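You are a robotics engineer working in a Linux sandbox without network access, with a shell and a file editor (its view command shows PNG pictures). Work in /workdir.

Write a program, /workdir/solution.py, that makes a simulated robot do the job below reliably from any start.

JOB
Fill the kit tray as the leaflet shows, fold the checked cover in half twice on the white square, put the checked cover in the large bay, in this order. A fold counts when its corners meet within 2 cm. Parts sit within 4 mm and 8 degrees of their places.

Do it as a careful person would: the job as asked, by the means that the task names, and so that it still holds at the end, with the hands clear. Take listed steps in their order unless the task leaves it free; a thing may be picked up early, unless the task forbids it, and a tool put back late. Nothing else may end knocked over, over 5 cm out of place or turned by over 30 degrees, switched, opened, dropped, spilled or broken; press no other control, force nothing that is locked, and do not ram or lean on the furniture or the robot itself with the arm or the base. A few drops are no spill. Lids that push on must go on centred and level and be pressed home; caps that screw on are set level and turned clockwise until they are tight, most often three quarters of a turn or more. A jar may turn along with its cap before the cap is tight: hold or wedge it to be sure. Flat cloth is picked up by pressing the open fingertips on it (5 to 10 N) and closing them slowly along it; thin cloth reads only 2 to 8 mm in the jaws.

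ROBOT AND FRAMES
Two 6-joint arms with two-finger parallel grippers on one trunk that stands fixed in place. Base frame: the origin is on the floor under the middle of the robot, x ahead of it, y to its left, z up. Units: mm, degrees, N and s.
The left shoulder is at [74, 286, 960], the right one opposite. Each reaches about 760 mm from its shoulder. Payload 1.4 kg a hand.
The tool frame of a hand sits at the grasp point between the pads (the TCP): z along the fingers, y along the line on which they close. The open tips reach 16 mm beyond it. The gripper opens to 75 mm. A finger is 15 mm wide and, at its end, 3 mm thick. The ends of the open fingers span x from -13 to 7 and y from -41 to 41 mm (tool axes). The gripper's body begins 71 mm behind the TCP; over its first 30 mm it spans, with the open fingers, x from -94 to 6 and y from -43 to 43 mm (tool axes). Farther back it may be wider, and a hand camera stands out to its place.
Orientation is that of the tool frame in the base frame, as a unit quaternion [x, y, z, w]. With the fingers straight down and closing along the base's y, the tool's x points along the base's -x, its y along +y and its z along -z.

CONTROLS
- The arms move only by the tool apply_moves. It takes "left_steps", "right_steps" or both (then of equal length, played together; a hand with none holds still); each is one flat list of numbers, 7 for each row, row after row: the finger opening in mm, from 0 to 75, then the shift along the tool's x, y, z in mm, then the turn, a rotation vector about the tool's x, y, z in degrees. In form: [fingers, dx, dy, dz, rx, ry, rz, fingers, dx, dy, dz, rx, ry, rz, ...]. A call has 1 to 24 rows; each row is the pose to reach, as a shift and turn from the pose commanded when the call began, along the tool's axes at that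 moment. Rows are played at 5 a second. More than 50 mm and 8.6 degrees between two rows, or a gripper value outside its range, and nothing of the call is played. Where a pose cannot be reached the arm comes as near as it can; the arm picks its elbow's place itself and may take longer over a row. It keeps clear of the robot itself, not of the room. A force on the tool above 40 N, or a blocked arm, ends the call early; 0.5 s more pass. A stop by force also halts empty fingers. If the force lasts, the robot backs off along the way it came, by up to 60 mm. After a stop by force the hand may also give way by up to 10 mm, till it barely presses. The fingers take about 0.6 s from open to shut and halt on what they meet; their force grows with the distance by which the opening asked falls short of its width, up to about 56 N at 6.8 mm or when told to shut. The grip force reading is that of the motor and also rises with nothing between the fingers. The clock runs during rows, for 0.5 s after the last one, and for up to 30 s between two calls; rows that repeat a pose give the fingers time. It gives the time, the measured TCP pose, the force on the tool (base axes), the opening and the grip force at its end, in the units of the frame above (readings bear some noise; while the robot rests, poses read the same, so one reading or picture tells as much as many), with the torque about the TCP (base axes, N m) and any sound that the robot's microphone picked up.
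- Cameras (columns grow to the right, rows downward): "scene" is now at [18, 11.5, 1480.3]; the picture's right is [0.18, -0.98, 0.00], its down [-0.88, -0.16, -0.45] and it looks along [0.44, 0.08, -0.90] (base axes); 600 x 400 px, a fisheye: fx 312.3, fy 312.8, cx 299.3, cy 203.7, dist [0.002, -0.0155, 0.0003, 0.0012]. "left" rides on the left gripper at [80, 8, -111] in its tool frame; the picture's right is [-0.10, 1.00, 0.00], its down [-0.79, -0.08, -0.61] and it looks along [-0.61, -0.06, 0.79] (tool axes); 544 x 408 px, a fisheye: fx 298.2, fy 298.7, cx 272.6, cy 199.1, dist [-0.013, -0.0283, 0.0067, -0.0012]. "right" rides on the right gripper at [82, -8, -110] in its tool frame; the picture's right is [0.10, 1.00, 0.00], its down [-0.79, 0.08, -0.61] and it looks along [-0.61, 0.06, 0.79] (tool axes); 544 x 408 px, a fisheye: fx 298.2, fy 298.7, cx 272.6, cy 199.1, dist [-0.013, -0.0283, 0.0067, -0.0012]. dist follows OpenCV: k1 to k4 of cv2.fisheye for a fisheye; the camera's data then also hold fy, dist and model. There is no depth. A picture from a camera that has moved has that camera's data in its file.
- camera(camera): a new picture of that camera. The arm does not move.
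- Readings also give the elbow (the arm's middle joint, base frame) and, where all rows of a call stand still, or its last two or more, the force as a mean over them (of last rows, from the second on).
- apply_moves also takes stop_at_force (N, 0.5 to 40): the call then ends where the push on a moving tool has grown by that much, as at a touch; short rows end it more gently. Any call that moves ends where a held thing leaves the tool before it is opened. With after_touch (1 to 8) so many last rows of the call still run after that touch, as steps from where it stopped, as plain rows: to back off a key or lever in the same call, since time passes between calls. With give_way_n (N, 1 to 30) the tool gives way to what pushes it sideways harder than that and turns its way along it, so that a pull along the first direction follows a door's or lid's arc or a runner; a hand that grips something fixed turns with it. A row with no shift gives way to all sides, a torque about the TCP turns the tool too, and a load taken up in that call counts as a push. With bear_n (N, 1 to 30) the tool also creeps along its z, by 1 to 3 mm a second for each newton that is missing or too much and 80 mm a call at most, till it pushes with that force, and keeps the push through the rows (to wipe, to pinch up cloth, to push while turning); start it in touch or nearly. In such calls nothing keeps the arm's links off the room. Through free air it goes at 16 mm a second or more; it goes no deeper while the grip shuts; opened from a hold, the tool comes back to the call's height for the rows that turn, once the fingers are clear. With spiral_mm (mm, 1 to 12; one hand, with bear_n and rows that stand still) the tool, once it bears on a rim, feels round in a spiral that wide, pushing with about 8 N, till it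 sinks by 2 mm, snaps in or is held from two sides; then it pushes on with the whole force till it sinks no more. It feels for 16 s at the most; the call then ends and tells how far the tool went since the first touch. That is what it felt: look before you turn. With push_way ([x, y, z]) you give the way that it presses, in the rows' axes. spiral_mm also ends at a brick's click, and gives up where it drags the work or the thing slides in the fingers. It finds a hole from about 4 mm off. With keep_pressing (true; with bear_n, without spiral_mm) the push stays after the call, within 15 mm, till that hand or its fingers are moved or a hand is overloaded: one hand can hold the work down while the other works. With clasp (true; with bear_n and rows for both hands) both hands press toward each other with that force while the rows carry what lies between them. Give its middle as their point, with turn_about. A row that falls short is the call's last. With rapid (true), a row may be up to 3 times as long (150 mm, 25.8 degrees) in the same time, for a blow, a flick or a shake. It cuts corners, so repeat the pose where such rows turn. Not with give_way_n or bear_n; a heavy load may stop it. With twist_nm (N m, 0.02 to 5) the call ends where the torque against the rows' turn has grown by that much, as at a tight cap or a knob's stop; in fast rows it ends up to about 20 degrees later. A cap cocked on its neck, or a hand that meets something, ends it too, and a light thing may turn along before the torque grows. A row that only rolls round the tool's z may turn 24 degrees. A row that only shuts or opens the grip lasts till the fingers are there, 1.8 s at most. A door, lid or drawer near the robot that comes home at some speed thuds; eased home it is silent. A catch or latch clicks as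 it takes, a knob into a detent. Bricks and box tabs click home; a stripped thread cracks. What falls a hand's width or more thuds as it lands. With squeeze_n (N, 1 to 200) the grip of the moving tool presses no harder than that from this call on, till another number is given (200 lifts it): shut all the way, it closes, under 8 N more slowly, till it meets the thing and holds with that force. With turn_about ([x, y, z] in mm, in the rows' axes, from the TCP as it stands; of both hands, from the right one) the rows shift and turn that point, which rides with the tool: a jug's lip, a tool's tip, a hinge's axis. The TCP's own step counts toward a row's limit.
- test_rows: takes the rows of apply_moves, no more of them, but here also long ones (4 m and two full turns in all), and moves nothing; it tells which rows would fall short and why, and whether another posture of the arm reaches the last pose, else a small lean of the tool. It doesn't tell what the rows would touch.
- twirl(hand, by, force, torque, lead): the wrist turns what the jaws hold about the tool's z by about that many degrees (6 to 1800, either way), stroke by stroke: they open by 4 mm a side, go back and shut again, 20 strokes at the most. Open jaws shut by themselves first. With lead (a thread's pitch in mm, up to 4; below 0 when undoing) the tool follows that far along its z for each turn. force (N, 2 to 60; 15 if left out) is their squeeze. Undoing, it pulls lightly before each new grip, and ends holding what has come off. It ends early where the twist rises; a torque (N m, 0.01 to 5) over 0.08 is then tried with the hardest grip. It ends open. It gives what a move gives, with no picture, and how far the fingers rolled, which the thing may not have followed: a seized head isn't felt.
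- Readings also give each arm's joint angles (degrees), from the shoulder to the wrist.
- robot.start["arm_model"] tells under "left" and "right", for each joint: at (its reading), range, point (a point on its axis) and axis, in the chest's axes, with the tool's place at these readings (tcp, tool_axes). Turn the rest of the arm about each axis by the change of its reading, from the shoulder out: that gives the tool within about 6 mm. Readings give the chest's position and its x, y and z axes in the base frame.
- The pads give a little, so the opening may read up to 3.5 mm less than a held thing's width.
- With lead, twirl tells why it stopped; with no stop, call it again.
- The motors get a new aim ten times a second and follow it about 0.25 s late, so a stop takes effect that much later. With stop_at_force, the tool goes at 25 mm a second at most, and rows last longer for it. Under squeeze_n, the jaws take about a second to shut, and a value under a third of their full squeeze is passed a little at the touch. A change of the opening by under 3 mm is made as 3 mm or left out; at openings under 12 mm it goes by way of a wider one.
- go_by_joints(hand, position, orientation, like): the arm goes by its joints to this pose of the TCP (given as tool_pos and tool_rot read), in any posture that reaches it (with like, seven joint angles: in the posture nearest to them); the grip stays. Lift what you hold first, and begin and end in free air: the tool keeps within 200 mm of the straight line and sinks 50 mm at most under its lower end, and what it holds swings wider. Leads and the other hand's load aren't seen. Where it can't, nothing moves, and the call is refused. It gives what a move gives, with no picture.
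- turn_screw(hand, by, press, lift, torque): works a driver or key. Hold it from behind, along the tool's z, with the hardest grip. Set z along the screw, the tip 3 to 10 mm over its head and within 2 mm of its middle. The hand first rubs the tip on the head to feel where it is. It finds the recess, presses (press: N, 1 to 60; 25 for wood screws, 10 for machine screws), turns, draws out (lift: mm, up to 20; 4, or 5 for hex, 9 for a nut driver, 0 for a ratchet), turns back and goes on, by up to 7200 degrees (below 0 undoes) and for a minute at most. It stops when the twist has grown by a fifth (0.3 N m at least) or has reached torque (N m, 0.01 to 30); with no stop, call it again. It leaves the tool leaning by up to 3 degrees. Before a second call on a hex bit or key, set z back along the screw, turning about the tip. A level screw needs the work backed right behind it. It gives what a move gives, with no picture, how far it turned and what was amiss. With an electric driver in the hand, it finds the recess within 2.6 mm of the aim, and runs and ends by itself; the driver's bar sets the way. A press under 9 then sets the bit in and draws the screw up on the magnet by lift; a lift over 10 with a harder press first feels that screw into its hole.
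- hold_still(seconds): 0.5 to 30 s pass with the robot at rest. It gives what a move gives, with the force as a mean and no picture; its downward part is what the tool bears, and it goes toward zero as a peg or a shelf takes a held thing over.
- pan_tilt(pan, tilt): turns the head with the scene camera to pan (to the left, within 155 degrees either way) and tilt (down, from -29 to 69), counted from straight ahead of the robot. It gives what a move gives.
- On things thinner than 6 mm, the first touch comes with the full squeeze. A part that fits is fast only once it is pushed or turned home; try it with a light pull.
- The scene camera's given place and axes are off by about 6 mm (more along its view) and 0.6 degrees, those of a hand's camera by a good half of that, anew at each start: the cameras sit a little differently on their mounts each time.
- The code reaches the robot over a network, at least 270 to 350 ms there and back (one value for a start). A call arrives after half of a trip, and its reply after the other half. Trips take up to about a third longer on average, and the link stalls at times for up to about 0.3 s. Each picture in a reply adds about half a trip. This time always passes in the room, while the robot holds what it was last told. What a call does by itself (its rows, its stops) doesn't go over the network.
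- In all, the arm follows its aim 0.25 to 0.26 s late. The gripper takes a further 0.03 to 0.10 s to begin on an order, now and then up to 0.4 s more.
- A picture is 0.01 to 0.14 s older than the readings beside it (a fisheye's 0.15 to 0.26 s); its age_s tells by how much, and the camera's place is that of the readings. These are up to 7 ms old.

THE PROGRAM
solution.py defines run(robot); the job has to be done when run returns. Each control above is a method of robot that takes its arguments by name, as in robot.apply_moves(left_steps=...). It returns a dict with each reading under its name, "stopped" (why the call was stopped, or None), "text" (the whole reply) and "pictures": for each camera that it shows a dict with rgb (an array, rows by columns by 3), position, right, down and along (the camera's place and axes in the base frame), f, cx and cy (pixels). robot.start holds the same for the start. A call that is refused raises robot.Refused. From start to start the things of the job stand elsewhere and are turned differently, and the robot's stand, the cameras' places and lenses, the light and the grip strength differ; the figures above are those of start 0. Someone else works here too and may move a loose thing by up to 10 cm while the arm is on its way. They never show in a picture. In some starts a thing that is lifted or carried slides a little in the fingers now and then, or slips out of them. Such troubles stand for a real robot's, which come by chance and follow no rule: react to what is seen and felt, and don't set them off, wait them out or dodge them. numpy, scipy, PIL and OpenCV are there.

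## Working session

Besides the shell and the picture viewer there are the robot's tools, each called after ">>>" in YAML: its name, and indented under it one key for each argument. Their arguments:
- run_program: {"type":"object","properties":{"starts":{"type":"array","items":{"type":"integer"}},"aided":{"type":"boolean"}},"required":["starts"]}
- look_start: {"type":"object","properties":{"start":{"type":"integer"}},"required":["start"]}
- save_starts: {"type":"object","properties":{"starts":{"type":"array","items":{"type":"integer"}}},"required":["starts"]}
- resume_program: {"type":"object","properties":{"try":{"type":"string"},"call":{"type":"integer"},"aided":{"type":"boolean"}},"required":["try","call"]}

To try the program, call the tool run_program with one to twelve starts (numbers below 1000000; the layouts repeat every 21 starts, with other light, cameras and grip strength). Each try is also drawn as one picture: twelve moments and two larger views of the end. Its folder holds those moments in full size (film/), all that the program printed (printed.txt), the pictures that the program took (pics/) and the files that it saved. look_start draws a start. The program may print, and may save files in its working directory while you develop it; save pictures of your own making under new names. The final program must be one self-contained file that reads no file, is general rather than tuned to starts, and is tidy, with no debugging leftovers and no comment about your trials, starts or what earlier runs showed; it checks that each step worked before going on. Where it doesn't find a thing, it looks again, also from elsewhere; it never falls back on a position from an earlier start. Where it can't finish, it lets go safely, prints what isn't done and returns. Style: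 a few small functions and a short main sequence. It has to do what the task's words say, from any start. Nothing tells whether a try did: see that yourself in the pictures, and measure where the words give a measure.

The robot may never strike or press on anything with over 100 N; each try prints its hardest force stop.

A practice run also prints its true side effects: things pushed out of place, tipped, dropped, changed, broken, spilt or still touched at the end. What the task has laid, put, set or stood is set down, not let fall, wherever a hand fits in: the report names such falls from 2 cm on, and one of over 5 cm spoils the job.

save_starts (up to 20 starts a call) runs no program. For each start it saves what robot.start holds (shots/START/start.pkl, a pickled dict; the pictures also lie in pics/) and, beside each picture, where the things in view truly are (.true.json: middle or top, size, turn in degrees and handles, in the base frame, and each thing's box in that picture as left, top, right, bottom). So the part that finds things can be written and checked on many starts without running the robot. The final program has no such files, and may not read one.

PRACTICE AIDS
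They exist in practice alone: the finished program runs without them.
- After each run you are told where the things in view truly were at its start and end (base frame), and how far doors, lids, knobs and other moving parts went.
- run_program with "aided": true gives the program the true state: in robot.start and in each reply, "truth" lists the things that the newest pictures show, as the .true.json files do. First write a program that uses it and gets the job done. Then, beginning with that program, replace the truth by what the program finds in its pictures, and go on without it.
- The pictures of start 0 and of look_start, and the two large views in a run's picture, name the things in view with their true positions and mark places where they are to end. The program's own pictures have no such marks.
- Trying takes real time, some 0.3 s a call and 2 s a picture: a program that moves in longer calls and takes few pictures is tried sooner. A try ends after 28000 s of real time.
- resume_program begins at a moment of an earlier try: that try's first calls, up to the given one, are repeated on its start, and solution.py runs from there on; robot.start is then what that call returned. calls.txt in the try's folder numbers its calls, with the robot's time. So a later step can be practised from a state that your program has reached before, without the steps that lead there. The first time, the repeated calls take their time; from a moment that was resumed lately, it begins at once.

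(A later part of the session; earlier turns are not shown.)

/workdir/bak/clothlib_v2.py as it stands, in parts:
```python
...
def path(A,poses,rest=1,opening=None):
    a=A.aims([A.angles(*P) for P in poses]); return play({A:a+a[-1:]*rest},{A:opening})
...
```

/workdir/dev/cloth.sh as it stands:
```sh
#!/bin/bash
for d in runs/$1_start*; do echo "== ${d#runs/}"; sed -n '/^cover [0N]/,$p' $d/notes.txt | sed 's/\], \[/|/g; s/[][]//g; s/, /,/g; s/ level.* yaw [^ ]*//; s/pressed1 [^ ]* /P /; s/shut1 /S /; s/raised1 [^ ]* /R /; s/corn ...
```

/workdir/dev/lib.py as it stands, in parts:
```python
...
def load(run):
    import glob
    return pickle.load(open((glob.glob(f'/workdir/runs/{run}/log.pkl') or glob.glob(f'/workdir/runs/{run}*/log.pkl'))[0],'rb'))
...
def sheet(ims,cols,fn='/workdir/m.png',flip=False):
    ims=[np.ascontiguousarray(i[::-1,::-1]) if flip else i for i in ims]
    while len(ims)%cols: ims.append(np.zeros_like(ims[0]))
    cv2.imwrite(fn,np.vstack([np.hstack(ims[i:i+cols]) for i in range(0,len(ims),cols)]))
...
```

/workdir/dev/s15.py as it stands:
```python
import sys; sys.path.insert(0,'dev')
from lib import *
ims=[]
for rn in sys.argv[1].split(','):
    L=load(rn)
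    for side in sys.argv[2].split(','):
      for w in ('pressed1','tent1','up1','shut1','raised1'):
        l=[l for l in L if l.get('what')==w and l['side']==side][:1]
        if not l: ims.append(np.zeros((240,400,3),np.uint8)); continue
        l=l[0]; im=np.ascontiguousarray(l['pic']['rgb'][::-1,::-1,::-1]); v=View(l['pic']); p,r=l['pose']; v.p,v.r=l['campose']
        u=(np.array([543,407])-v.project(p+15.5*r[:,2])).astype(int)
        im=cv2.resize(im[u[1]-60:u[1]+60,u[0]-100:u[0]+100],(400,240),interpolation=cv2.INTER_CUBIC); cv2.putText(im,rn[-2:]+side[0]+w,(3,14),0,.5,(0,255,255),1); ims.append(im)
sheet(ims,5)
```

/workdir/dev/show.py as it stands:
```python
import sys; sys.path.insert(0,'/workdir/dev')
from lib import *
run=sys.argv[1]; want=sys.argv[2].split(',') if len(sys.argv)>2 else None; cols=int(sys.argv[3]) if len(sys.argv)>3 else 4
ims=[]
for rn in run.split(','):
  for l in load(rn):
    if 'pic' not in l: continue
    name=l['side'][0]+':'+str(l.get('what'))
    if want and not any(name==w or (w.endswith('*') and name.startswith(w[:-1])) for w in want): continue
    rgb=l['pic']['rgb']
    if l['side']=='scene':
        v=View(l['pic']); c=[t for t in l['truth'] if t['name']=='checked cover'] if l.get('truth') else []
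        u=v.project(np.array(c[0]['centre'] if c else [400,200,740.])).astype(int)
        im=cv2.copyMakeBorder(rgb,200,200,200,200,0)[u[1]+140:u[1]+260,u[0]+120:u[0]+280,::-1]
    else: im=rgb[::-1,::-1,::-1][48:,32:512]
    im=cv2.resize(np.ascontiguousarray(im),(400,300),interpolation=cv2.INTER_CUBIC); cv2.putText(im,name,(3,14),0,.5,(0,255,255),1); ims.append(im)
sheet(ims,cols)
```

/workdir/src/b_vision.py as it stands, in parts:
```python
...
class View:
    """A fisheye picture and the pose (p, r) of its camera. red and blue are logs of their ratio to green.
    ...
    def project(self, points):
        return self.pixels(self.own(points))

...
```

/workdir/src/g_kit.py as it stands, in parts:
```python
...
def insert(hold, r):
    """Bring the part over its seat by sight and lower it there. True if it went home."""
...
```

```bash
cd /workdir; cat src/c_cover.py src/d_bench.py src/e_arm.py
```

```text
# ---------------------------------------------------------------- finding the cover

def from_above(view, image, middle, half, step, height=2.0):
    """The image as it would show straight from above on a level round middle, and the places of its pixels."""
    offsets = np.arange(-half, half + 0.1, step)
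    grid = at(middle, height) + np.stack(np.meshgrid(offsets, offsets, [0], indexing='ij'), -1)[:, :, 0]
    return sample(image.astype(np.float32), view.project(grid)), grid


class Cover:
    """The cover as it lies near middle: its outline, four corners (anticlockwise), sides and how well it fills them."""

    def __init__(self, view, middle):
        shade, grid = from_above(view, -view.red * (abs(view.blue) < 0.35), middle, 400, 1.5)
        mask = shrink(grow(shade > 0.19, 16), 16)
        contours = cv2.findContours(mask.astype(np.uint8), cv2.RETR_EXTERNAL, cv2.CHAIN_APPROX_NONE)[0]
        if not contours or max(map(cv2.contourArea, contours)) < 3000:
            raise Trouble('the cover is not in sight')
        columns, rows = max(contours, key=cv2.contourArea)[:, 0].T
        self.view, self.outline = view, grid[rows, columns] - 2 * UP
        flat = self.outline[:, :2].astype(np.float32)
        box = np.array([at(xy) for xy in cv2.boxPoints(cv2.minAreaRect(flat))])
        self.middle = box.mean(0)
        box = np.array(sorted(box, key=lambda corner: heading(corner - self.middle)))
        self.sides = np.sort(norm(box[:2] - box[1:3]))
        self.filled = cv2.contourArea(flat) / self.sides.prod()
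        self.corners = np.array([self.corner(box[k], box[k - 1], box[k - 3]) for k in range(4)])

    def corner(self, near, before, after):
        """Where the edges meet that run from near the one point toward the other two."""
        axes = unit(np.array([before, after]) - near)
        own = (self.outline - near) @ axes.T
        lines = []
        for along, across in (own.T, own.T[::-1]):
            edge = (along > across + 10) & (along < 75) & (across < 35)
            lines.append(np.polyfit(along[edge], across[edge], 1) if edge.sum() > 8 else (0, 0))
        (a, b), (c, d) = lines
        return near + np.linalg.solve([[-a, 1], [1, -c]], [b, d]) @ axes

    def folds(self):
        """How often the cover lies neatly folded; None if it lies otherwise."""
        for count, sides in enumerate(((303, 303), (152, 303), (154, 154))):
            if (abs(self.sides - sides) < 25).all() and self.filled > 0.8:
                return count
        return None

    def crossing(self, point, way):
        """Where a line from a point within the cover leaves it."""
        offsets = self.outline - point
        edge = (abs(offsets @ np.cross(UP, way)) < 12) & (offsets @ way > 0)
        return point + way * np.median(offsets[edge] @ way)

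    def offset(self, view, spot):
        """How far from their place a hand's view shows the checks round spot."""
        def checks(view, half):
            shade = from_above(view, view.red, spot, half, 1.0)[0]
            clear = shrink(from_above(view, view.clear, spot, half, 1.0)[0] > 0.9, 3)
            fine, broad = (blur(shade * clear, sigma) / (blur(clear, sigma) + 1e-6) for sigma in (1.5, 9))
            return (fine - broad) * clear
        scores = cv2.matchTemplate(checks(self.view, 84), checks(view, 70), cv2.TM_CCORR)
        return np.append(14.0 - np.array(np.unravel_index(scores.argmax(), scores.shape)), 0)

    def moved(self, view):
        """Whether cloth shows now just outside the outline."""
        outside = self.outline + 16 * unit(self.outline - self.middle) + 2 * UP
        return (sample(view.red, view.project(outside[None])) < -0.19).mean() > 0.08


# ---------------------------------------------------------------- keeping clear

def finger(opening, side, depths=(15.5, 11, 6, 0, -6, -13, -21, -29, -37, -44, -62)):
    """Points on one finger, in the tool's axes."""
    levels, back, thick = np.array([[-62, -44, -37, -13, 15.5], [-94, -94, -46, -28, -8], [20.3, 20.3, 17, 7.4, 2.8]])
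    return np.array([(x, side * (opening / 2 + t), z) for z in depths for t in (0, np.interp(z, levels, thick))
                     for x in np.linspace(np.interp(z, levels, back), 7, 4)])


@lru_cache
def hand_balls(opening):
    """Balls (x, y, z, radius) that cover the fingers, the gripper's body and its camera, in the tool's axes."""
    balls = [(*point, 0) for side in (1, -1) for point in finger(opening, side)]
    balls += [(x, y, z, 10) for x in (-84, -60, -30, -4) for y in (-33, 0, 33) for z in (-68, -95)]
    balls += [(x, 0, -130, 14) for x in (15, 38, 61)]
    return np.array(balls + [(-44, 0, -125, 42), (-44, 0, -166, 40), (92, 0, -123, 23)], float)


def gap_between(a, b):
    return (cdist(a[:, :3], b[:, :3]) - a[:, 3:] - b[:, 3]).min()


class Bench:
    """What stands on the table: places (x, y, yaw) of the fixtures, and the parts."""

    def __init__(self, robot):
        self.robot, self.head_error = robot, np.zeros(6)
        self.tray = self.square = self.leaflet = None
        self.parts, self.arms = kit(), []

    def look(self, park=True):
        """The head's view of the table, with the arms out of its way."""
        for arm in self.arms * park:
            arm.park()
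        view = View(self.robot.camera(camera='scene')['pictures']['scene'])
        view.p, view.r = view.p + self.head_error[:3], turn(self.head_error[3:]) @ view.r
        return view

    def survey(self):
        """Look where the tray and the parts stand now."""
        view = self.look()
        self.tray = place_tray(view)
        cover, _ = scan_shape(view, teal(view), ~teal(view), rectangle(150, 150), self.square - [132, 132, 42],
                              self.square + [132, 132, 42], (12, 12, 6))
        self.cover, self.view = placed(rectangle(158, 158), cover), view
        for part in self.parts:
            part.seated = part.seated and part.match(view, patch(self.seat(part), 4, 2)).max() > 0.1
            if part.seated:
                part.foot = self.seat(part)
            elif not self.spot(view, part, self.ground()):
                part.foot = None

    def ground(self):
        """Points all over the table where parts may stand."""
        feet = patch(placed(np.array([150, -280, 0]), self.square), 520, 5)
        return feet[(feet[:, 0] > self.square[0] - 230) & (feet[:, 0] < self.leaflet[0] + 130)]

    def behind_leaflet(self, eye, points):
        """Which of the points the leaflet hides from eye."""
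        eye, points = ((x - at(self.leaflet)) @ about(2, self.leaflet[2]) for x in (eye, points))
        near, far = ((x - LEAFLET[0]) @ LEAFLET_FRONT for x in (eye, points))
        crossings = eye + (points - eye) * (near / (near - far))[:, None]
        return (near * far < 0) & (abs(crossings[:, 1]) < LEAFLET[1, 1]) & (crossings[:, 2] < LEAFLET[2, 2])

    def spot(self, view, part, feet):
        """Find the part on or near one of feet."""
        usable = ~covered(view, self.cover) if 'teal' in part.name else 1.0
        feet = self.grounded(feet)
        scores = part.match(view, feet, UP, usable) * ~self.behind_leaflet(view.p, feet + part.height / 2 * UP)
        feet = patch(feet[scores.argmax()], 6, 1.5)
        scores = part.match(view, feet, UP, usable)
        NOTE('spot', None, part=part, score=scores.max(), foot=feet[scores.argmax()])
        if scores.max() < 0.3:
            return False
        foot = feet[scores.argmax()]
        if norm(foot - view.p) < 400:
            foot = part.fit_standing(view, [foot])[0]
        if part.foot is None or norm(foot - part.foot) > 12:
            part.lettering = None
        part.foot, part.up = foot, UP
        return True

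    def grounded(self, points):
        """The points, brought to the level of the table or of the tray's floor."""
        within = (abs((points - at(self.tray)) @ about(2, self.tray[2]))[:, :2] < TRAY_HALF).all(1)
        return np.column_stack([points[:, :2], TABLE + FLOOR * within])

    def seat(self, part):
        return placed(part.seat, self.tray)

    def posts(self, but):
        """Upright obstacles as rows (x, y of one end, x, y of the other, radius, height)."""
        shapes = [(a, b, 2, WALL_TOP) for a, b in WALLS] + [(c, c, radius + 2, CUP_TOP) for c, radius in CUPS]
        shapes += [(c, c, 5, PEG_TOP) for c in PEGS]
        posts = [(*placed(np.array([*a, 0]), self.tray)[:2], *placed(np.array([*b, 0]), self.tray)[:2], *size)
                 for a, b, *size in shapes]
        return np.array(posts + [part.post() for part in self.parts if part is not but and part.foot is not None], float)

    def clearance(self, balls, but=None):
        """The least room that the balls leave to the table and all on it but one part."""
        points, radii = balls[:, :3] - TABLE * UP, balls[:, 3]
        room = points[:, 2]
        if self.tray is not None:
            posts = self.posts(but)
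            offset, span = points[:, None, :2] - posts[:, :2], posts[:, 2:4] - posts[:, :2]
            share = np.clip((offset * span).sum(2) / ((span * span).sum(1) + 1e-9), 0, 1)
            beside, above = norm(offset - share[..., None] * span) - posts[:, 4], points[:, 2:] - posts[:, 5]
            gaps = np.where((beside > 0) & (above > 0), np.hypot(beside, above), np.maximum(beside, above))
            own = (balls[:, :3] - at(self.leaflet)) @ about(2, self.leaflet[2])
            front = (own - LEAFLET[0]) @ LEAFLET_FRONT
            stand = np.max([front, abs(own[:, 1]) - LEAFLET[1, 1], own[:, 2] - LEAFLET[2, 2]], 0)
            room = np.min([room, gaps.min(1), stand - 8], 0)
        return (room - radii).min()


# ---------------------------------------------------------------- the arms

SLACK = np.array([0.145, 0.055, 0.015, 0.03, 0.06, 0.05])
STIFFNESS = np.array([1.25, 1.25, 1.25, 0.18, 0.18, 0.18])  # N m per degree
# Joint offsets, shoulder shift, shoulder lean, sag and the camera's turn on its mount: as is usual, and how unsure.
USUAL_ERRORS = np.array([0] * 9 + [-0.1, -0.9] + [0.6] * 4 + [0] * 3, float)
ERROR_SPREAD = np.array([1, 1, 1, 3.5, 3.5, 3.5] + [15, 12, 5] + [0.35, 0.5] + [0.2] * 4 + [0.3] * 3)


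def sag(q, errors):
    """How far each link truly stands from its motor's angle."""
    elbow, wrist, p, r = links(q)
    out = unit(wrist * [1, 1, 0])
    hand = p + r @ [-44, 0, -90]
    pitched = about(2, q[..., 0]) @ about(1, q[..., 1:4].sum(-1) - 180)
    arm = hand - wrist + 74 * pitched[..., 2]
    load = np.zeros(q.shape)
    load[..., 1] = dot(0.25 * elbow + 0.4 * wrist + 0.35 * hand, out) / 400
    load[..., 2] = dot(0.55 * wrist + 0.45 * hand - elbow, out) / 300
    load[..., 3] = dot(hand - wrist, out) / 100
    load[..., 4] = (arm[..., 0] * pitched[..., 1, 0] - arm[..., 1] * pitched[..., 0, 0]) / 100
    return errors[:6] + load * [0, *errors[11:15], 0]


def strain(q, force):
    """How far beyond q the soft joints have to be aimed for the fingertips to push with this force."""
    _, _, p, r = links(q + np.degrees(0.001) * np.eye(7, 6))
    tips = p + 15 * r[..., 2]
    return (tips[:6] - tips[6]) @ force / STIFFNESS


class Arm:
    """One arm. q holds its joint angles as read; poses are true ones, by the calibration in errors and mount."""

    def __init__(self, robot, side, bench):
        self.robot, self.side, self.bench, self.base = robot, side, bench, SHOULDER[side]
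        bench.arms.append(self)
        self.load = np.zeros((0, 4))
        self.errors = USUAL_ERRORS.copy()
        self.lag = np.zeros((2, 6))
        self.opening, self.q, self.unsure = 75.0, None, True
        self.read(robot.start)
        self.sent = p, r = links(self.q)[2:]
        view = View(robot.start['pictures'][side])
        self.mount = (view.p - self.base - p) @ r, r.T @ view.r

    def read(self, reply):
        self.reply = reply
        motors = solve(np.array(reply[self.side + '_tool_pos']) - self.base,
                       Rotation.from_quat(reply[self.side + '_tool_rot']).as_matrix())
        self.q = motors if self.q is None else np.clip(self.q, motors - SLACK, motors + SLACK)
        self.width = reply[self.side + '_width']
        self.force = np.array(reply[self.side + '_wrist_force'])

    def pose(self, q=None):
        q = self.q if q is None else q
        p, r = links(q + sag(q, self.errors))[2:]
        lean = about(0, self.errors[9]) @ about(1, self.errors[10])
        return p @ lean.T + self.base + self.errors[6:9], lean @ r

    def angles(self, p, r):
        lean = about(0, self.errors[9]) @ about(1, self.errors[10])
        true = solve((p - self.base - self.errors[6:9]) @ lean, lean.T @ r)
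        return true - sag(true - sag(true, self.errors), self.errors)

    def camera_pose(self, q=None):
        p, r = self.pose(q)
        return p + r @ self.mount[0], r @ turn(self.errors[15:]) @ self.mount[1]

    def look(self):
        view = View(self.robot.camera(camera=self.side)['pictures'][self.side])
        (view.p, view.r), (p, r) = self.camera_pose(), self.pose()
        for side in (1, -1):
            view.clear &= ~grow(covered(view, p + finger(self.width + 1.5, side, (15.5, -13, -37)) @ r.T), 2)
        return view

    def line(self, p, r, step=40.0, count=None):
        p0, r0 = self.pose()
        spin = turn_of(r0.T @ r)
        n = count or int(max(1, np.ceil(norm(p - p0) / step), np.ceil(norm(spin) / 6)))
        return [(p0 + (p - p0) * k / n, r0 @ turn(spin * k / n)) for k in range(1, n + 1)]

    def friction(self, q, way):
        """How far ahead of q each joint has to be aimed to move that way."""
        reach = norm(links(q)[2][:2])
        half = np.array([0.4, 0.42 + 0.00225 * reach, 0.87, 0.82, 0.82, 0.79])
        learnt = np.where(way > 0, self.lag[0], np.where(way < 0, self.lag[1], self.lag.mean(0)))
        return way * (half + SLACK) - [0, 0.15, 0.25, 0, 0, 0] + learnt

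    def aims(self, path):
        """The joint angles to command so that the joints, which stick, follow the path."""
        held, ways = self.q, []
        for q in path:
            ways.append(np.sign(q - held) * (abs(q - held) > 0.12))
            held = np.where(ways[-1] != 0, q, held)
        for order in (1, -1):
            last = np.zeros(6)
            for way in ways[::order]:
                last = way[:] = np.where(way != 0, way, last)
        self.way = ways[-1]
        return [q + self.friction(q, way) for q, way in zip(path, ways)]

    def follow(self, path, opening=None, rest=1, learn=True, **options):
        aims = self.aims(path)
        play({self: aims + aims[-1:] * rest}, {self: opening}, **options)
        if learn:
            miss = np.clip(path[-1] - self.q, -0.8, 0.8)
            self.lag[0] += 0.4 * miss * (self.way > 0)
            self.lag[1] += 0.4 * miss * (self.way < 0)

    def move(self, p, r, step=40.0, **options):
        self.follow([self.angles(*pose) for pose in self.line(p, r, step)], **options)

    def nudge(self, path, opening=None, rest=2):
        """Follow a short path so that the joints which stay, or go on the same way, keep their strain."""
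        aim, step = solve(*self.sent), path[-1] - self.q
        way = np.sign(step) * (abs(step) > 0.06)
        fresh = self.friction(self.q, way) - 0.1 * way
        pull = np.where(way * (aim - self.q - fresh) > -0.3, aim - self.q, fresh)
        ramp = np.linspace(aim, self.q + pull, int(abs(self.q + pull - aim).max() / 0.4) + 2)[1:]
        play({self: [*ramp, *(q + pull for q in path + path[-1:] * rest)]}, {self: opening})

    def shift(self, by, step=2.0):
        p, r = self.pose()
        qs = self.angles(p + np.linspace(0, 1, int(norm(by) / step) + 2)[:, None] * by, r)
        self.nudge(list(qs[1:] - qs[0] + self.q))

    def steer(self, point, goal, within=0.5, tries=3):
        """Bring a point of the tool over or under goal by the wrist alone, which makes the finest steps."""
        for _ in range(tries):
            p, r = self.pose(self.q + np.eye(3, 6, 3) * [1, 1, 1, 1, 1, 0])
            misses = (p + r @ point - goal) * [1, 1, 0.2]
            if norm(misses[2, :2]) < within:
                break
            turns = np.linalg.lstsq((misses[:2] - misses[2]).T, -misses[2], rcond=None)[0]
            self.nudge([self.q + np.pad(np.clip(turns, -3, 3), (3, 1))])

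    def balls(self, q, opening=75.0, true=True):
        """Balls that cover hand and forearm: where they truly are, or where the robot's controller takes them to be."""
        elbow, wrist, p, r = links(q)
        p, r = self.pose(q) if true else (p + self.base, r)
        hand = hand_balls(opening)
        forearm = [(*(self.base + wrist + (elbow - wrist) * k), 45) for k in (0, 0.25, 0.5, 0.75)]
        return np.concatenate([np.column_stack([hand[:, :3] @ r.T + p, hand[:, 3]]), forearm])

    def room(self, q, opening=None, but=None):
        """How far the arm, with its load, stays from the things on the table at the joint angles q."""
        p, r = self.pose(q)
        load = np.column_stack([self.load[:, :3] @ r.T + p, self.load[:, 3]])
        balls = self.balls(q, self.opening if opening is None else opening)
        return self.bench.clearance(np.concatenate([balls, load]), but)

    def apart(self, q):
        """How far the arm stays from the other one at the joint angles q."""
        return min(gap_between(self.balls(q), arm.balls(arm.q)) for arm in self.bench.arms if arm is not self)

    def reaches(self, q, margin=3.0):
        """Whether the joints can take these angles, clear of the robot's own body."""
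        if not in_range(q, margin):
            return False
        x, y, z, radii = self.balls(q, true=False).T
        ledge = np.max([x - 172, z - 862, abs(y) - 465], 0)
        shoulder = np.maximum(np.hypot(x - 60, abs(y) - 300) - 60, z - 1080)
        return bool((np.minimum(ledge, shoulder) > radii).all())

    def raised(self, q):
        """The same hand, higher up and not far out."""
        p, r = self.pose(q)
        out = (p - self.base) * [1, 1, 0]
        p = self.base + unit(out) * np.clip(norm(out), 300, 400) + UP * (max(p[2], TABLE + 190) - self.base[2])
        return np.clip(self.angles(p, r), LOWEST + 5, HIGHEST - 5)

    def travel(self, q, rest=1, **options):
        """Go to the joint angles q by the shortest of some ways that keeps clear of the things on the table."""
        if self.unsure:
            self.reset_aim()
        up, over = self.raised(self.q), self.raised(q)

        def room(x):
            return min(self.room(x), self.apart(x))
        wanted = min(30, room(self.q) - 2, room(q) - 2)
        ways = []
        for stops in ([q], [over, q], [up, q], [up, over, q]):
            path = [self.q]
            for stop in stops:
                path += list(np.linspace(path[-1], stop, int(abs(stop - path[-1]).max() / 4) + 2)[1:])
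            ways.append((min(room(x) - 20 * (not self.reaches(x, -3)) for x in path[1:]), path[1:]))
            if ways[-1][0] >= wanted:
                break
        self.follow(max(ways, key=lambda way: way[0])[1], rest=rest, **options)

    def park(self):
        side = np.sign(self.base[1])
        q = self.angles(np.array([240, 610 * side, 990]), facing(50 * side, 12))
        if abs(q - self.q).max() > 4:
            self.travel(q)

    def settle(self, p, r, within=0.8, tries=4, **options):
        """Move to the pose, and again while the joints stick too far from it."""
        for _ in range(tries):
            self.move(p, r, rest=2, **options)
            if norm(self.pose()[0] - p) < within or self.reply['stopped']:
                break

    def reset_aim(self):
        """Command the pose that the arm is in, so that it is known again what the next rows count from."""
        self.sent = p, r = links(self.q)[2:]
        self.unsure = False
        try:
            self.read(self.robot.go_by_joints(hand=self.side, position=(p + self.base).tolist(),
                                              orientation=Rotation.from_matrix(r).as_quat().tolist(),
                                              like=list(self.reply[self.side + '_joint angles'])))
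        except self.robot.Refused:
            pass


def play(aims, openings, **options):
    """Send the arms' aims, of equal count, as rows; steps that are too long for a row are divided."""
    arms = list(aims)
    rows = {arm: [] for arm in arms}
    last = {arm: arm.sent for arm in arms}
    for k in range(len(aims[arms[0]])):
        goal = {arm: links(aims[arm][k])[2:] for arm in arms}
        spin = {arm: turn_of(last[arm][1].T @ goal[arm][1]) for arm in arms}
        n = int(max(max(norm(goal[arm][0] - last[arm][0]) / 49, norm(spin[arm]) / 8.4) for arm in arms)) + 1
        for arm in arms:
            opening = openings.get(arm)
            if opening is not None:
                arm.opening = float(opening[min(k, len(opening) - 1)] if np.ndim(opening) else opening)
            p, r = last[arm]
            rows[arm] += [(p + (goal[arm][0] - p) * i / n, r @ turn(spin[arm] * i / n), arm.opening)
                          for i in range(1, n + 1)]
        last = goal
    for first in range(0, len(rows[arms[0]]), 24):
        steps = {}
        for arm in arms:
            p0, r0 = arm.sent
            chunk = rows[arm][first:first + 24]
            steps[arm.side + '_steps'] = [float(x) for p, r, opening in chunk
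                                          for x in (opening, *(p - p0) @ r0, *turn_of(r0.T @ r))]
            arm.sent = chunk[-1][:2]
        reply = arms[0].robot.apply_moves(**steps, **options)
        for arm in arms:
            arm.read(reply)
            if reply['stopped']:
                arm.sent, arm.unsure = links(arm.q)[2:], True
            elif arm.side + ' hand out of reach' in reply['text']:
                arm.reset_aim()
        if reply['stopped']:
            break
    return reply
```

```bash
cd /workdir; python3 dev/s15.py 158_start34,158_start33 left,right; cp m.png m1.png; python3 dev/show.py 158_start34 'l:raised1,l:lifted1,l:run1,s:cover' 4; cat runs/158_start34/printed.txt | head -30; cat exp/full.py
```

```text
Looking again: the end of the cover is not in the hand.
Looking again: the end of the cover is not in the hand.
Looking again: not all layers of the cover came up.
STOPPED the cover does not lie in the bay
_kit_note=NOTE
QUIET=[1]
def NOTE(tag,A,**kw):
    if tag=='arc':
        if P.watch:
            rows=between([(*spot,roll*2) for spot,roll in kw['keys']],9.)
            for part in np.array_split(np.array(rows),P.watch):
                trace(A,[pad_pose(row[:3],rolled(kw['way'],row[3]/2,kw['tilt'])) for row in part],rest=0)
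                k,c=truth(A.robot,'arc'); tip=A.pose()[0]+15.5*A.pose()[1][:,2]
                print('\n  tip',I(tip-at(kw['keys'][-1][0])),'roll',I(part[-1][3]/2),'k0,k3',I((k-tip*[1,1,0]-TABLE*UP)[[0,3]]),end='')
        return P.watch
    _full_note(tag,A,**kw)
    if tag==P.stop or tag=='cover' and P.stop=='two' and kw['cover'].folds()==2: raise Stop()
class Stop(Exception): pass
def _full_note(tag,A,**kw):
    if tag=='part': save_state(A.robot,A,kw['part'].name.split()[0],T=TT[0]) if kw['part'].name in('pincushion',) else 0; return
    if tag=='stage':
        name={3:'ready',2:'filled',1:'folded',0:'end'}[kw['left']]
        if name in('ready','end'):
            A.look(); r=shot(A.robot,'scene',what=name); b=tlist(r,'large bay')
            if b and name=='ready': TT[0]=np.array([*(np.array(b[0]['top'][:2])+[0,65]),0]); SHIFT[0]=(A.tray-TT[0])*[1,1,0]
            c=tlist(r,'checked cover')
            if b and c and name=='end': print('\n=>',stack(np.array(c[0]['own_corners']),c[0]),'in bay',I(np.array(c[0]['corners'])-b[0]['top']))
        if name!='end': print(); save_state(A.robot,A,name,T=TT[0])
    elif tag=='cover':
        c=kw['cover']; k,t=truth(A.robot,'cover')
        print('\ncover',c.folds(),I(c.sides),'%.2f'%c.filled,I((c.middle-at(A.square))[:2]),*([I((k[[0,1]]-k[[3,2]])[:,:2])] if c.folds()==1 else [stack(k,t)] if c.folds()==2 else []),end=' ')
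        if c.folds()==1: save_state(A.robot,A,'strip',T=TT[0])
        if c.folds()==1 and P.stop=='strip': raise Stop()
    elif tag=='check':
        p=kw['part']; LOG.append(dict(what=tag,side=A.side,pic=pic(kw['view']),name=p.name,foot=kw['seat'],up=UP,pose=A.pose()))
        c=[t for t in A.robot.truth or [] if t['name'].split()[-1]==p.name.split()[-1] and 'centre' in t]; c=min(c,key=lambda t:norm(t['centre']-p.foot)) if c else {}; print('',I(c.get('foot_top_z',[0])[0]),end='')
        print(' chk %.2f'%kw['score'],I(kw['off']),kw['count'],*([I(wrap(A.bench.tray[2]-90-p.lettering))] if p.labelled else []),end='')
    elif tag=='offset': print('offset',I(np.array(kw['d'])[:,:2]),end=' ')
    elif tag=='close':
        if kw['count']<50 or norm(kw['off'])>6: print(' close %.2f'%kw['score'],kw['count'],I(kw['off']),end='')
    elif tag=='cost': print('cost %.1f'%kw['cost'],end=' ')
    elif tag=='dragged': handshot(A,tag)
    elif tag=='bare': v=kw['view']; x=sample(v.red,v.project(kw['spots'])); print('bare %.2f %.2f'%((x<-.12).mean(),np.median(x)),end=' ')
    elif tag in('lifted1','run1'):
        if P.watch:
            k,t=truth(A.robot,tag); handshot(A,tag); tips=np.array([B.pose()[0]+15.5*B.pose()[1][:,2] for B in A.bench.arms])
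            print('\n',tag,[B.width for B in A.bench.arms],I(tips-TABLE*UP),I(k[[0,3,1,2]]-tips[[0,0,1,1]]*[1,1,0]-TABLE*UP),end=' ')
    elif tag=='hover1': pass
    elif tag in('pressed1','tent1'): handshot(A,tag)
    elif tag in('up1',):
        for B in A.bench.arms: handshot(B,tag)
        print(tag,[B.width for B in A.bench.arms],I([(B.pose()[0]-tip_pose(TABLE*UP,B.pose()[1])[0])[2] for B in A.bench.arms]),end=' ')
    elif tag in('top3','mid3'): handshot(A,tag); truth(A.robot,tag)
    elif tag in('shut1','raised1'):
        for B in A.bench.arms: r=handshot(B,tag); LOG[-1]['kw']=kw
        c=tlist(r,'checked cover'); k=np.array(c[0]['own_corners'])+SHIFT[0] if c else np.zeros((4,3))
        tips=[B.pose()[0]+15.5*B.pose()[1][:,2] for B in A.bench.arms]
        print(tag,[B.width for B in A.bench.arms],'off',I([(norm(k[a]-t)-norm(k[b]-t))/2 for (a,b),t in zip(((0,3),(1,2)),tips)]),*(['level',F1([np.degrees(B.pose()[1][2,1]) for B in A.bench.arms]),'tilt',I([np.degrees(np.arccos(-B.pose()[1][2,2])) for B in A.bench.arms]),'yaw',I([heading(B.pose()[1][:,1])-90 for B in A.bench.arms])] if tag=='pressed1' else []),end=' ')
    elif tag=='off': LOG[-1]['off']=kw; print(' |',*I(kw['off']),end='')
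    elif tag=='released': print(' home',int(kw['home']),end='')
    elif QUIET[0] and tag in('mid3','in'): pass
    elif QUIET[0] and tag in('tent2','pulled','over','pinch3','peek3','in3','on3','held3','hang3','laid3'):
        r=handshot(A,tag); LOG[-1]['kw']=kw
        c=tlist(r,'checked cover'); k=np.array(c[0]['own_corners']) if c else None
        if tag=='pinch3': print('\npinch off %.1f w'%kw['aside'],A.width,stack(k) if c else '',end=' ')
        if tag=='pulled': print('span %.0f'%kw['span'],'corner err',I((kw['corner']-k[[1,2]]-SHIFT[0])[:,:2]) if c else '',end=' ')
        if tag=='over' and c: print('over k-tip',I((k+SHIFT[0]-A.pose()[0]-15.5*A.pose()[1][:,2])[[0,3,2]]),end=' '); return
        if tag=='peek3': print('w',kw['w'],'along',I((kw['grip']-kw['mouth'])@np.array([kw['out'],kw['way']]).T),end=' ')
        if tag=='held3' and c: print('k2-tip',I(k[2]+SHIFT[0]-A.pose()[0]-15.5*A.pose()[1][:,2]),end=' ')
        if tag in('peek3','held3','hang3','laid3','over') and c: print(tag,stack(k),end=' ')
        if tag in('in3','on3'): print('gap %.0f'%LOG[-1]['apart'],end=' ')
    elif QUIET[0] and tag in('shut2','shut3'): r=handshot(A,tag); LOG[-1]['kw']=kw; print(tag,A.width,end=' ')
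    else: _kit_note(tag,A,**kw)
TT=[np.zeros(3)]
import builtins
def print(*a,**k):
    with open('notes.txt','a') as f: builtins.print(*a,**k,file=f)
    t=' '.join(map(str,a))
    if RESUMED[0]: builtins.print(*a,**k)
    elif any(w in t for w in('=>','STOPPED','again')): builtins.print(t.strip())
RESUMED=[0]
STAGES=dict(ready=1,pincushion=1,button=1,filled=2,strip=2,folded=3)
def run(robot):
  try:
    robot=Spy(robot); steps=[set_up,fill_tray,fold_cover,stow_cover]; first=0
    if robot.start['t']>1:
        RESUMED[0]=1
        run_,name,last,a=eval(open('/tmp/resume').read())[variant()]; a and apply(a)
        bench,X=load_state(robot,run_,name); TT[0]=X['T']; first=STAGES[name]
    else: bench=Bench(robot); last=4
    BENCH[0]=bench
    try:
        for k in range(first,last):
            if k==1 and __import__('os').path.exists('/tmp/nokit'): continue
            steps[k](bench); NOTE('stage',bench,left=3-k)
    except Stop: return
    except Trouble as e: print('\nSTOPPED',e)
    for A in bench.arms: A.park()
    print('calls',robot.n)
  finally: save()
```

View /workdir/m.png

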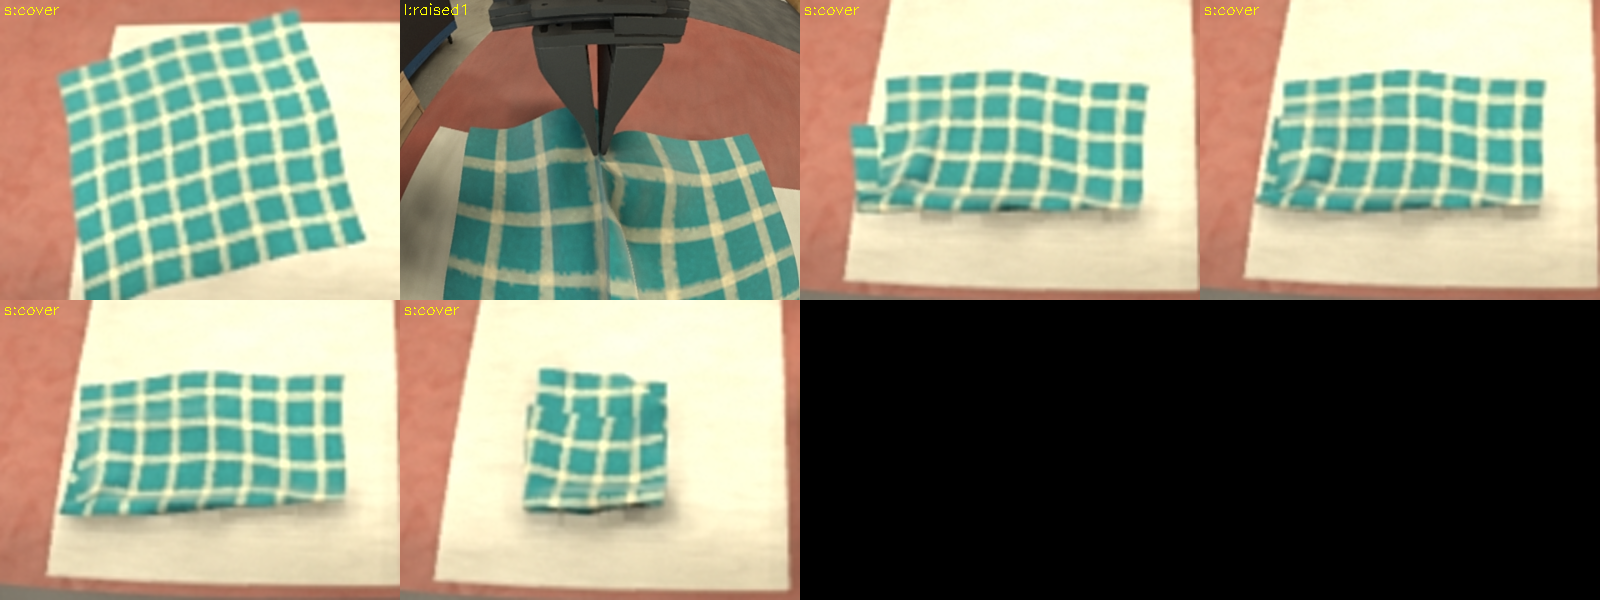

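View /workdir/m1.png

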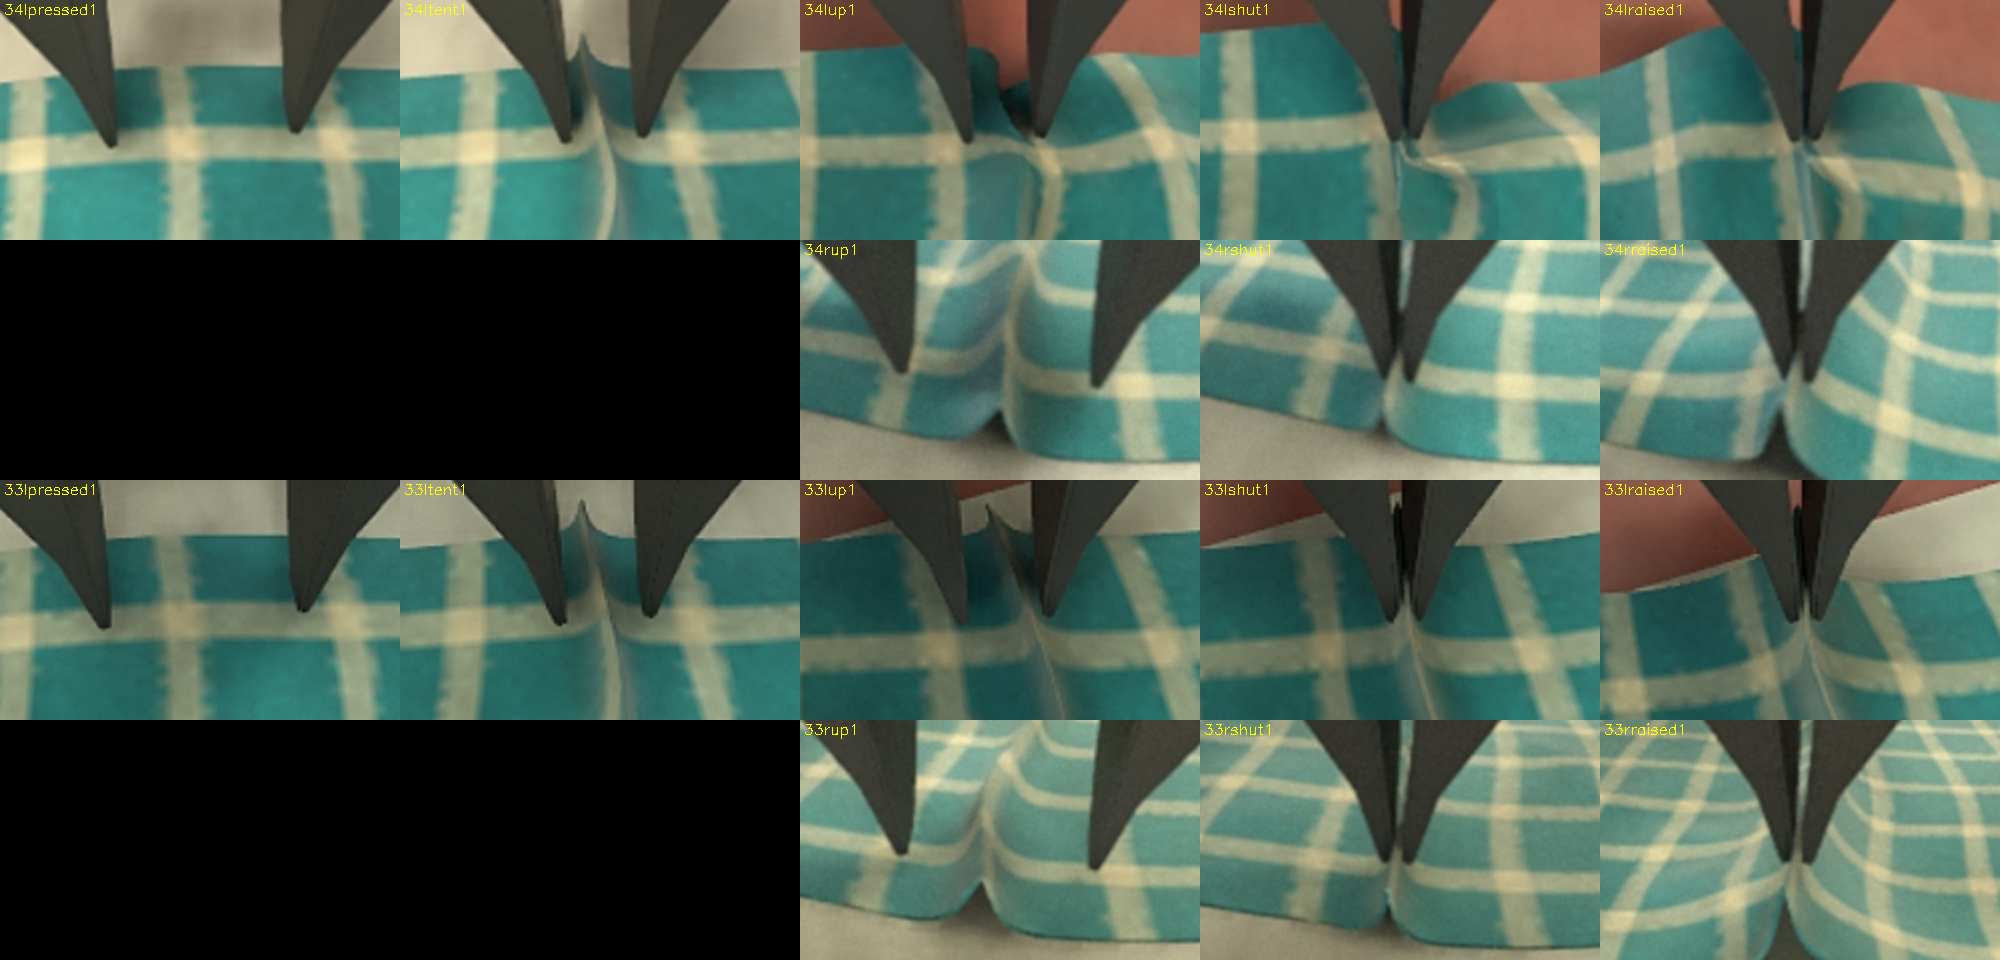

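```bash
cd /workdir; cat > dev/s16.py <<'E'
import sys; sys.path.insert(0,'dev')
from lib import *
ims=[]
for rn in sys.argv[1].split(','):
    L=load(rn)
    for w,k in (('pressed1',1),('tent1',1),('up1',0),('shut1',0)):
        l=[l for l in L if l.get('what')==w and l['side']=='left'][k:k+1]
        if not l: ims.append(np.zeros((180,250,3),np.uint8)); continue
        l=l[0]; im=np.ascontiguousarray(l['pic']['rgb'][::-1,::-1,::-1]); v=View(l['pic']); p,r=l['pose']; v.p,v.r=l['campose']
        u=(np.array([543,407])-v.project(p+15.5*r[:,2])).astype(int)
        im=cv2.resize(im[u[1]-60:u[1]+84,u[0]-100:u[0]+100],(250,180),interpolation=cv2.INTER_CUBIC); cv2.putText(im,rn[-2:]+w,(3,14),0,.5,(0,255,255),1); ims.append(im)
sheet(ims,8)
E
python3 dev/s16.py $(ls runs | grep '^158_' | paste -sd,)
```

```text
(no output)
```

View /workdir/m.png

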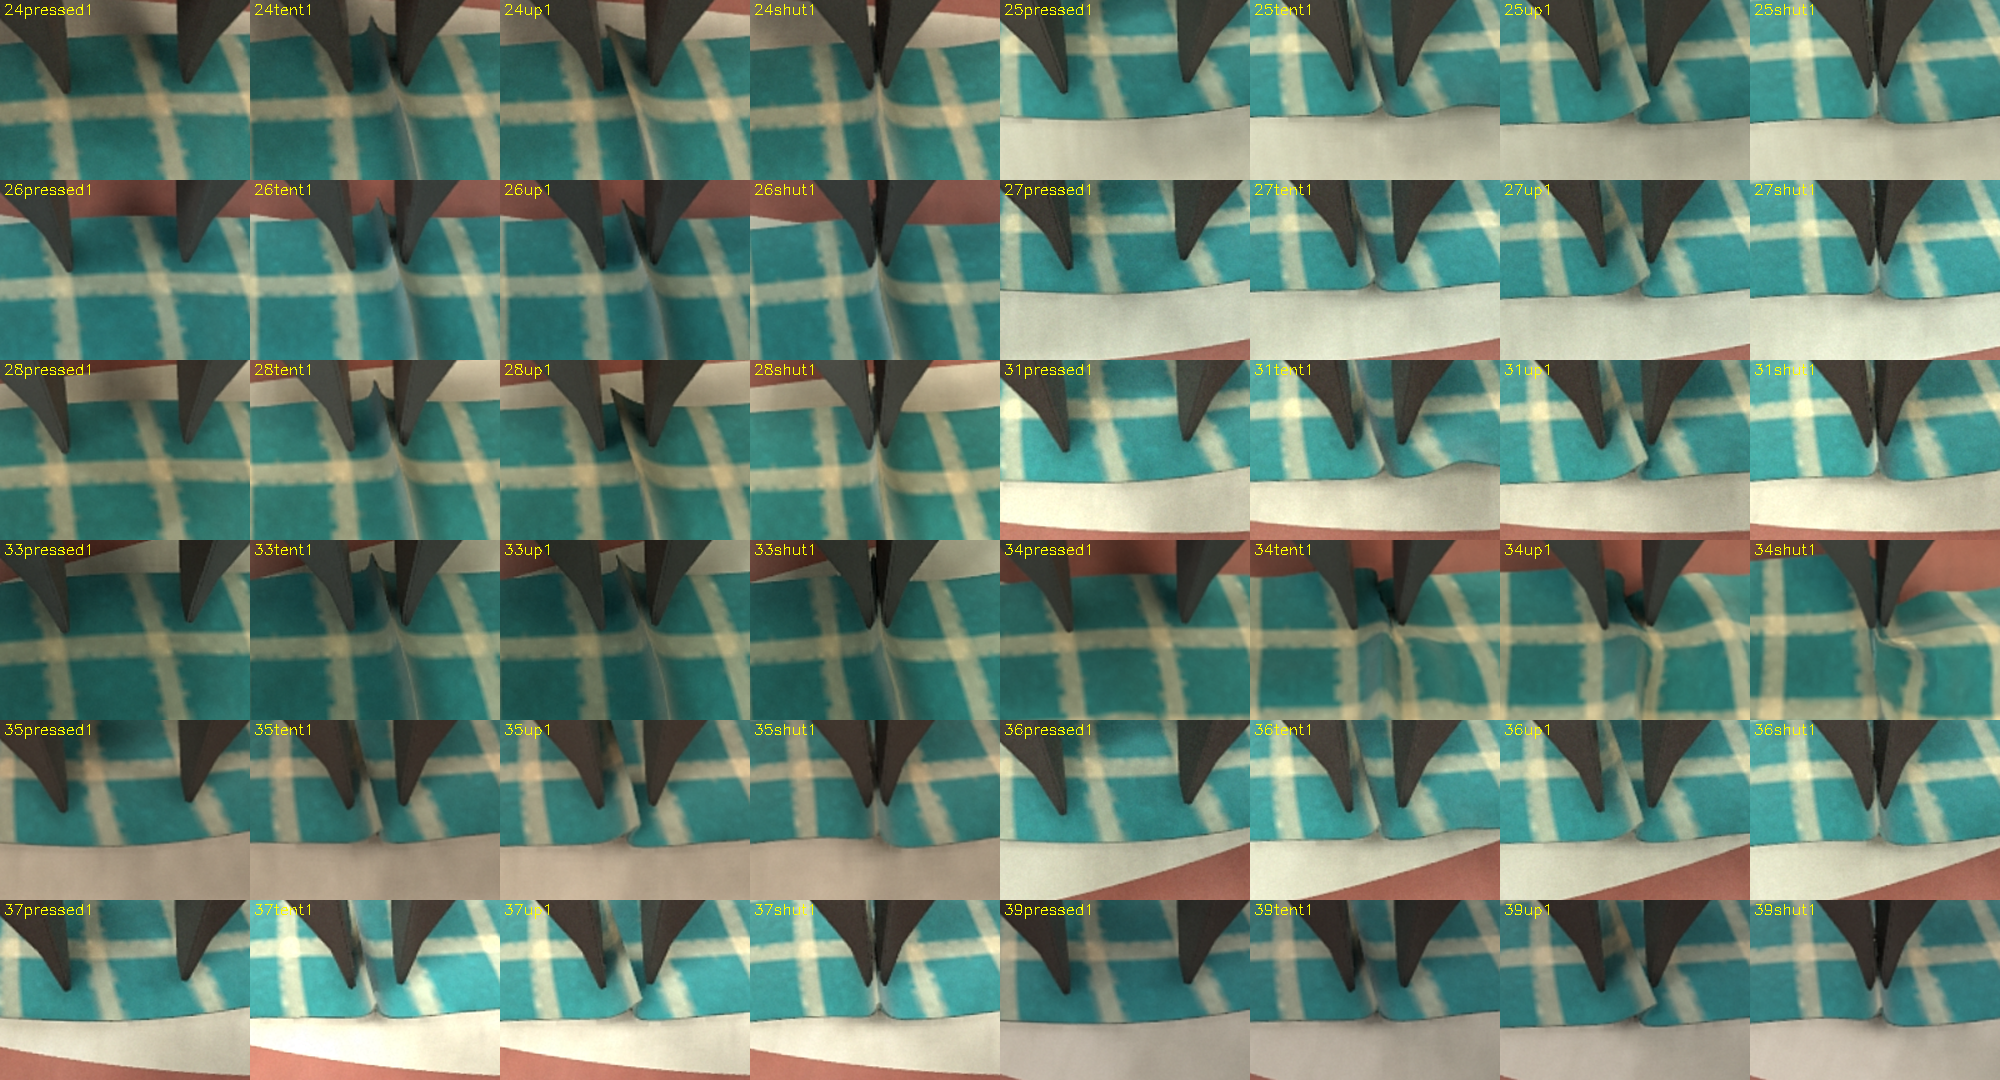

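```bash
cd /workdir; for s in 24 27 31 33 36; do echo "== $s"; sed -n '/^cover 2/,$p' runs/158_start$s/notes.txt | sed 's/\], \[/|/g; s/[][]//g; s/, /,/g' | grep -v '^$' | cut -c1-250; done; python3 dev/show.py 158_start33,158_start27,158_start24,158_start31 'l:pinch3,r:peek3' 6; grep -n -i "force\|stop" runs/158_start36/calls.txt | head
```

```text
== 24
cover 2 155,155 0.87 -21,29 -4,2|-9,-7|-8,-7 max 12 top 33 open 0.27 
 folded@164
pinch off 2.4 w 2.0 -4,1|-5,-9|-10,-11 max 15 w 2.0 along 72,34 peek3 -3,2|-5,-6|-10,-9 max 13 bare 0.00 0.01 gap 23 gap 18 bare 0.00 -0.00 k2-tip 54,-14,6 held3 -4,0|-5,0|-9,-3 max 12 shut3 4.1 hang3 0,0|-9,3|-13,-1 max 13 laid3 -2,-3|-8,4|-12,0 max
=> 0,1|-4,-3|-7,-6 max 12 top 38 open 0.26 in bay 80,73,11|-67,40,10|-43,-93,18|95,-69,16
calls 209
== 27
cover 2 152,156 0.91 -77,16 -6,-1|7,8|2,-1 max 16 top 30 open 0.27 
 folded@199
pinch off 0.5 w 4.2 -7,-1|13,10|-8,-2 max 24 w 4.2 along 80,27 peek3 -5,-1|16,13|-5,-1 max 25 bare 0.00 -0.01 gap 19 gap 20 bare 0.00 0.01 k2-tip 23,-12,11 held3 -3,-1|16,14|-3,-1 max 27 shut3 4.2 hang3 -1,-2|12,20|-4,-1 max 26 laid3 -2,0|20,13|-4,1 
=> 0,2|15,15|-6,1 max 25 top 29 open 0.26 in bay 65,71,2|-83,48,17|-48,-90,2|80,-63,1
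calls 244
== 31
cover 2 152,157 0.88 -30,28 -3,2|-8,-8|-8,-6 max 12 top 32 open 0.27 
 folded@151
pinch off 4.8 w 1.9 -5,1|-3,-7|-8,-7 max 11 w 1.9 along 70,33 peek3 -4,1|-3,-6|-7,-8 max 11 bare 0.00 0.01 gap 22 gap 15 bare 0.00 0.01 k2-tip 55,-15,5 held3 -4,1|-2,3|-5,0 max 10 shut3 4.1 hang3 1,-3|-5,5|-8,1 max 11 laid3 -2,-2|-4,6|-7,3 max 11 
=> 0,3|-2,2|-5,-3 max 8 top 41 open 0.26 in bay 64,74,7|-77,22,22|-27,-97,27|95,-69,18
calls 197
== 33
cover 2 155,156 0.88 -17,27 -4,2|-9,-1|-10,-5 max 11 top 31 open 0.27 
 folded@147
pinch off 1.8 w 2.6 -4,2|-5,1|-7,-3 max 8 w 2.2 along 73,36 peek3 -4,2|-35,-21|-39,-24 max 46 bare 0.69 -0.39 Looking again: not all layers of the cover came up.
pinch off 2.3 w 4.2 -3,2|-26,-22|-35,-27 max 44 w 4.0 along 62,16 peek3 1,4|-27,-21|-35,-25 max 47 bare 0.00 0.01 gap 17 gap 24 bare 0.00 0.00 k2-tip 53,5,6 held3 2,3|-23,-19|-33,-25 max 49 shut3 4.0 hang3 10,-1|-24,-19|-28,-27 max 48 laid3 6,0|-28,-
=> 1,6|-24,-17|-33,-21 max 47 top 30 open 0.29 in bay 72,76,5|-79,55,17|-74,-68,19|94,-56,20
calls 212
== 36
cover 2 152,160 0.86 -28,24 -4,2|-2,-2|-6,-3 max 7 top 34 open 0.27 
 folded@147## 154 take_stack>lift_corner>gather>press>play stopped in row 4 (left hand): the force on the tool passed its limit at 40 N (the readings 
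pinch off 0.6 w 8.1 -4,2|0,0|-4,-1 max 6 w 8.1 along 74,35 peek3 1,5|3,4|-3,1 max 7 bare 0.00 0.04 gap 14 gap 15 bare 0.00 0.07 k2-tip 46,-29,16 held3 7,8|2,6|-4,3 max 14 shut3 3.8 hang3 12,6|2,5|-2,1 max 15 laid3 10,5|1,6|-4,2 max 15 
=> 6,7|0,11|-5,5 max 12 top 43 open 0.25 in bay 71,66,2|-75,27,18|-14,-104,29|93,-79,1
calls 194
```

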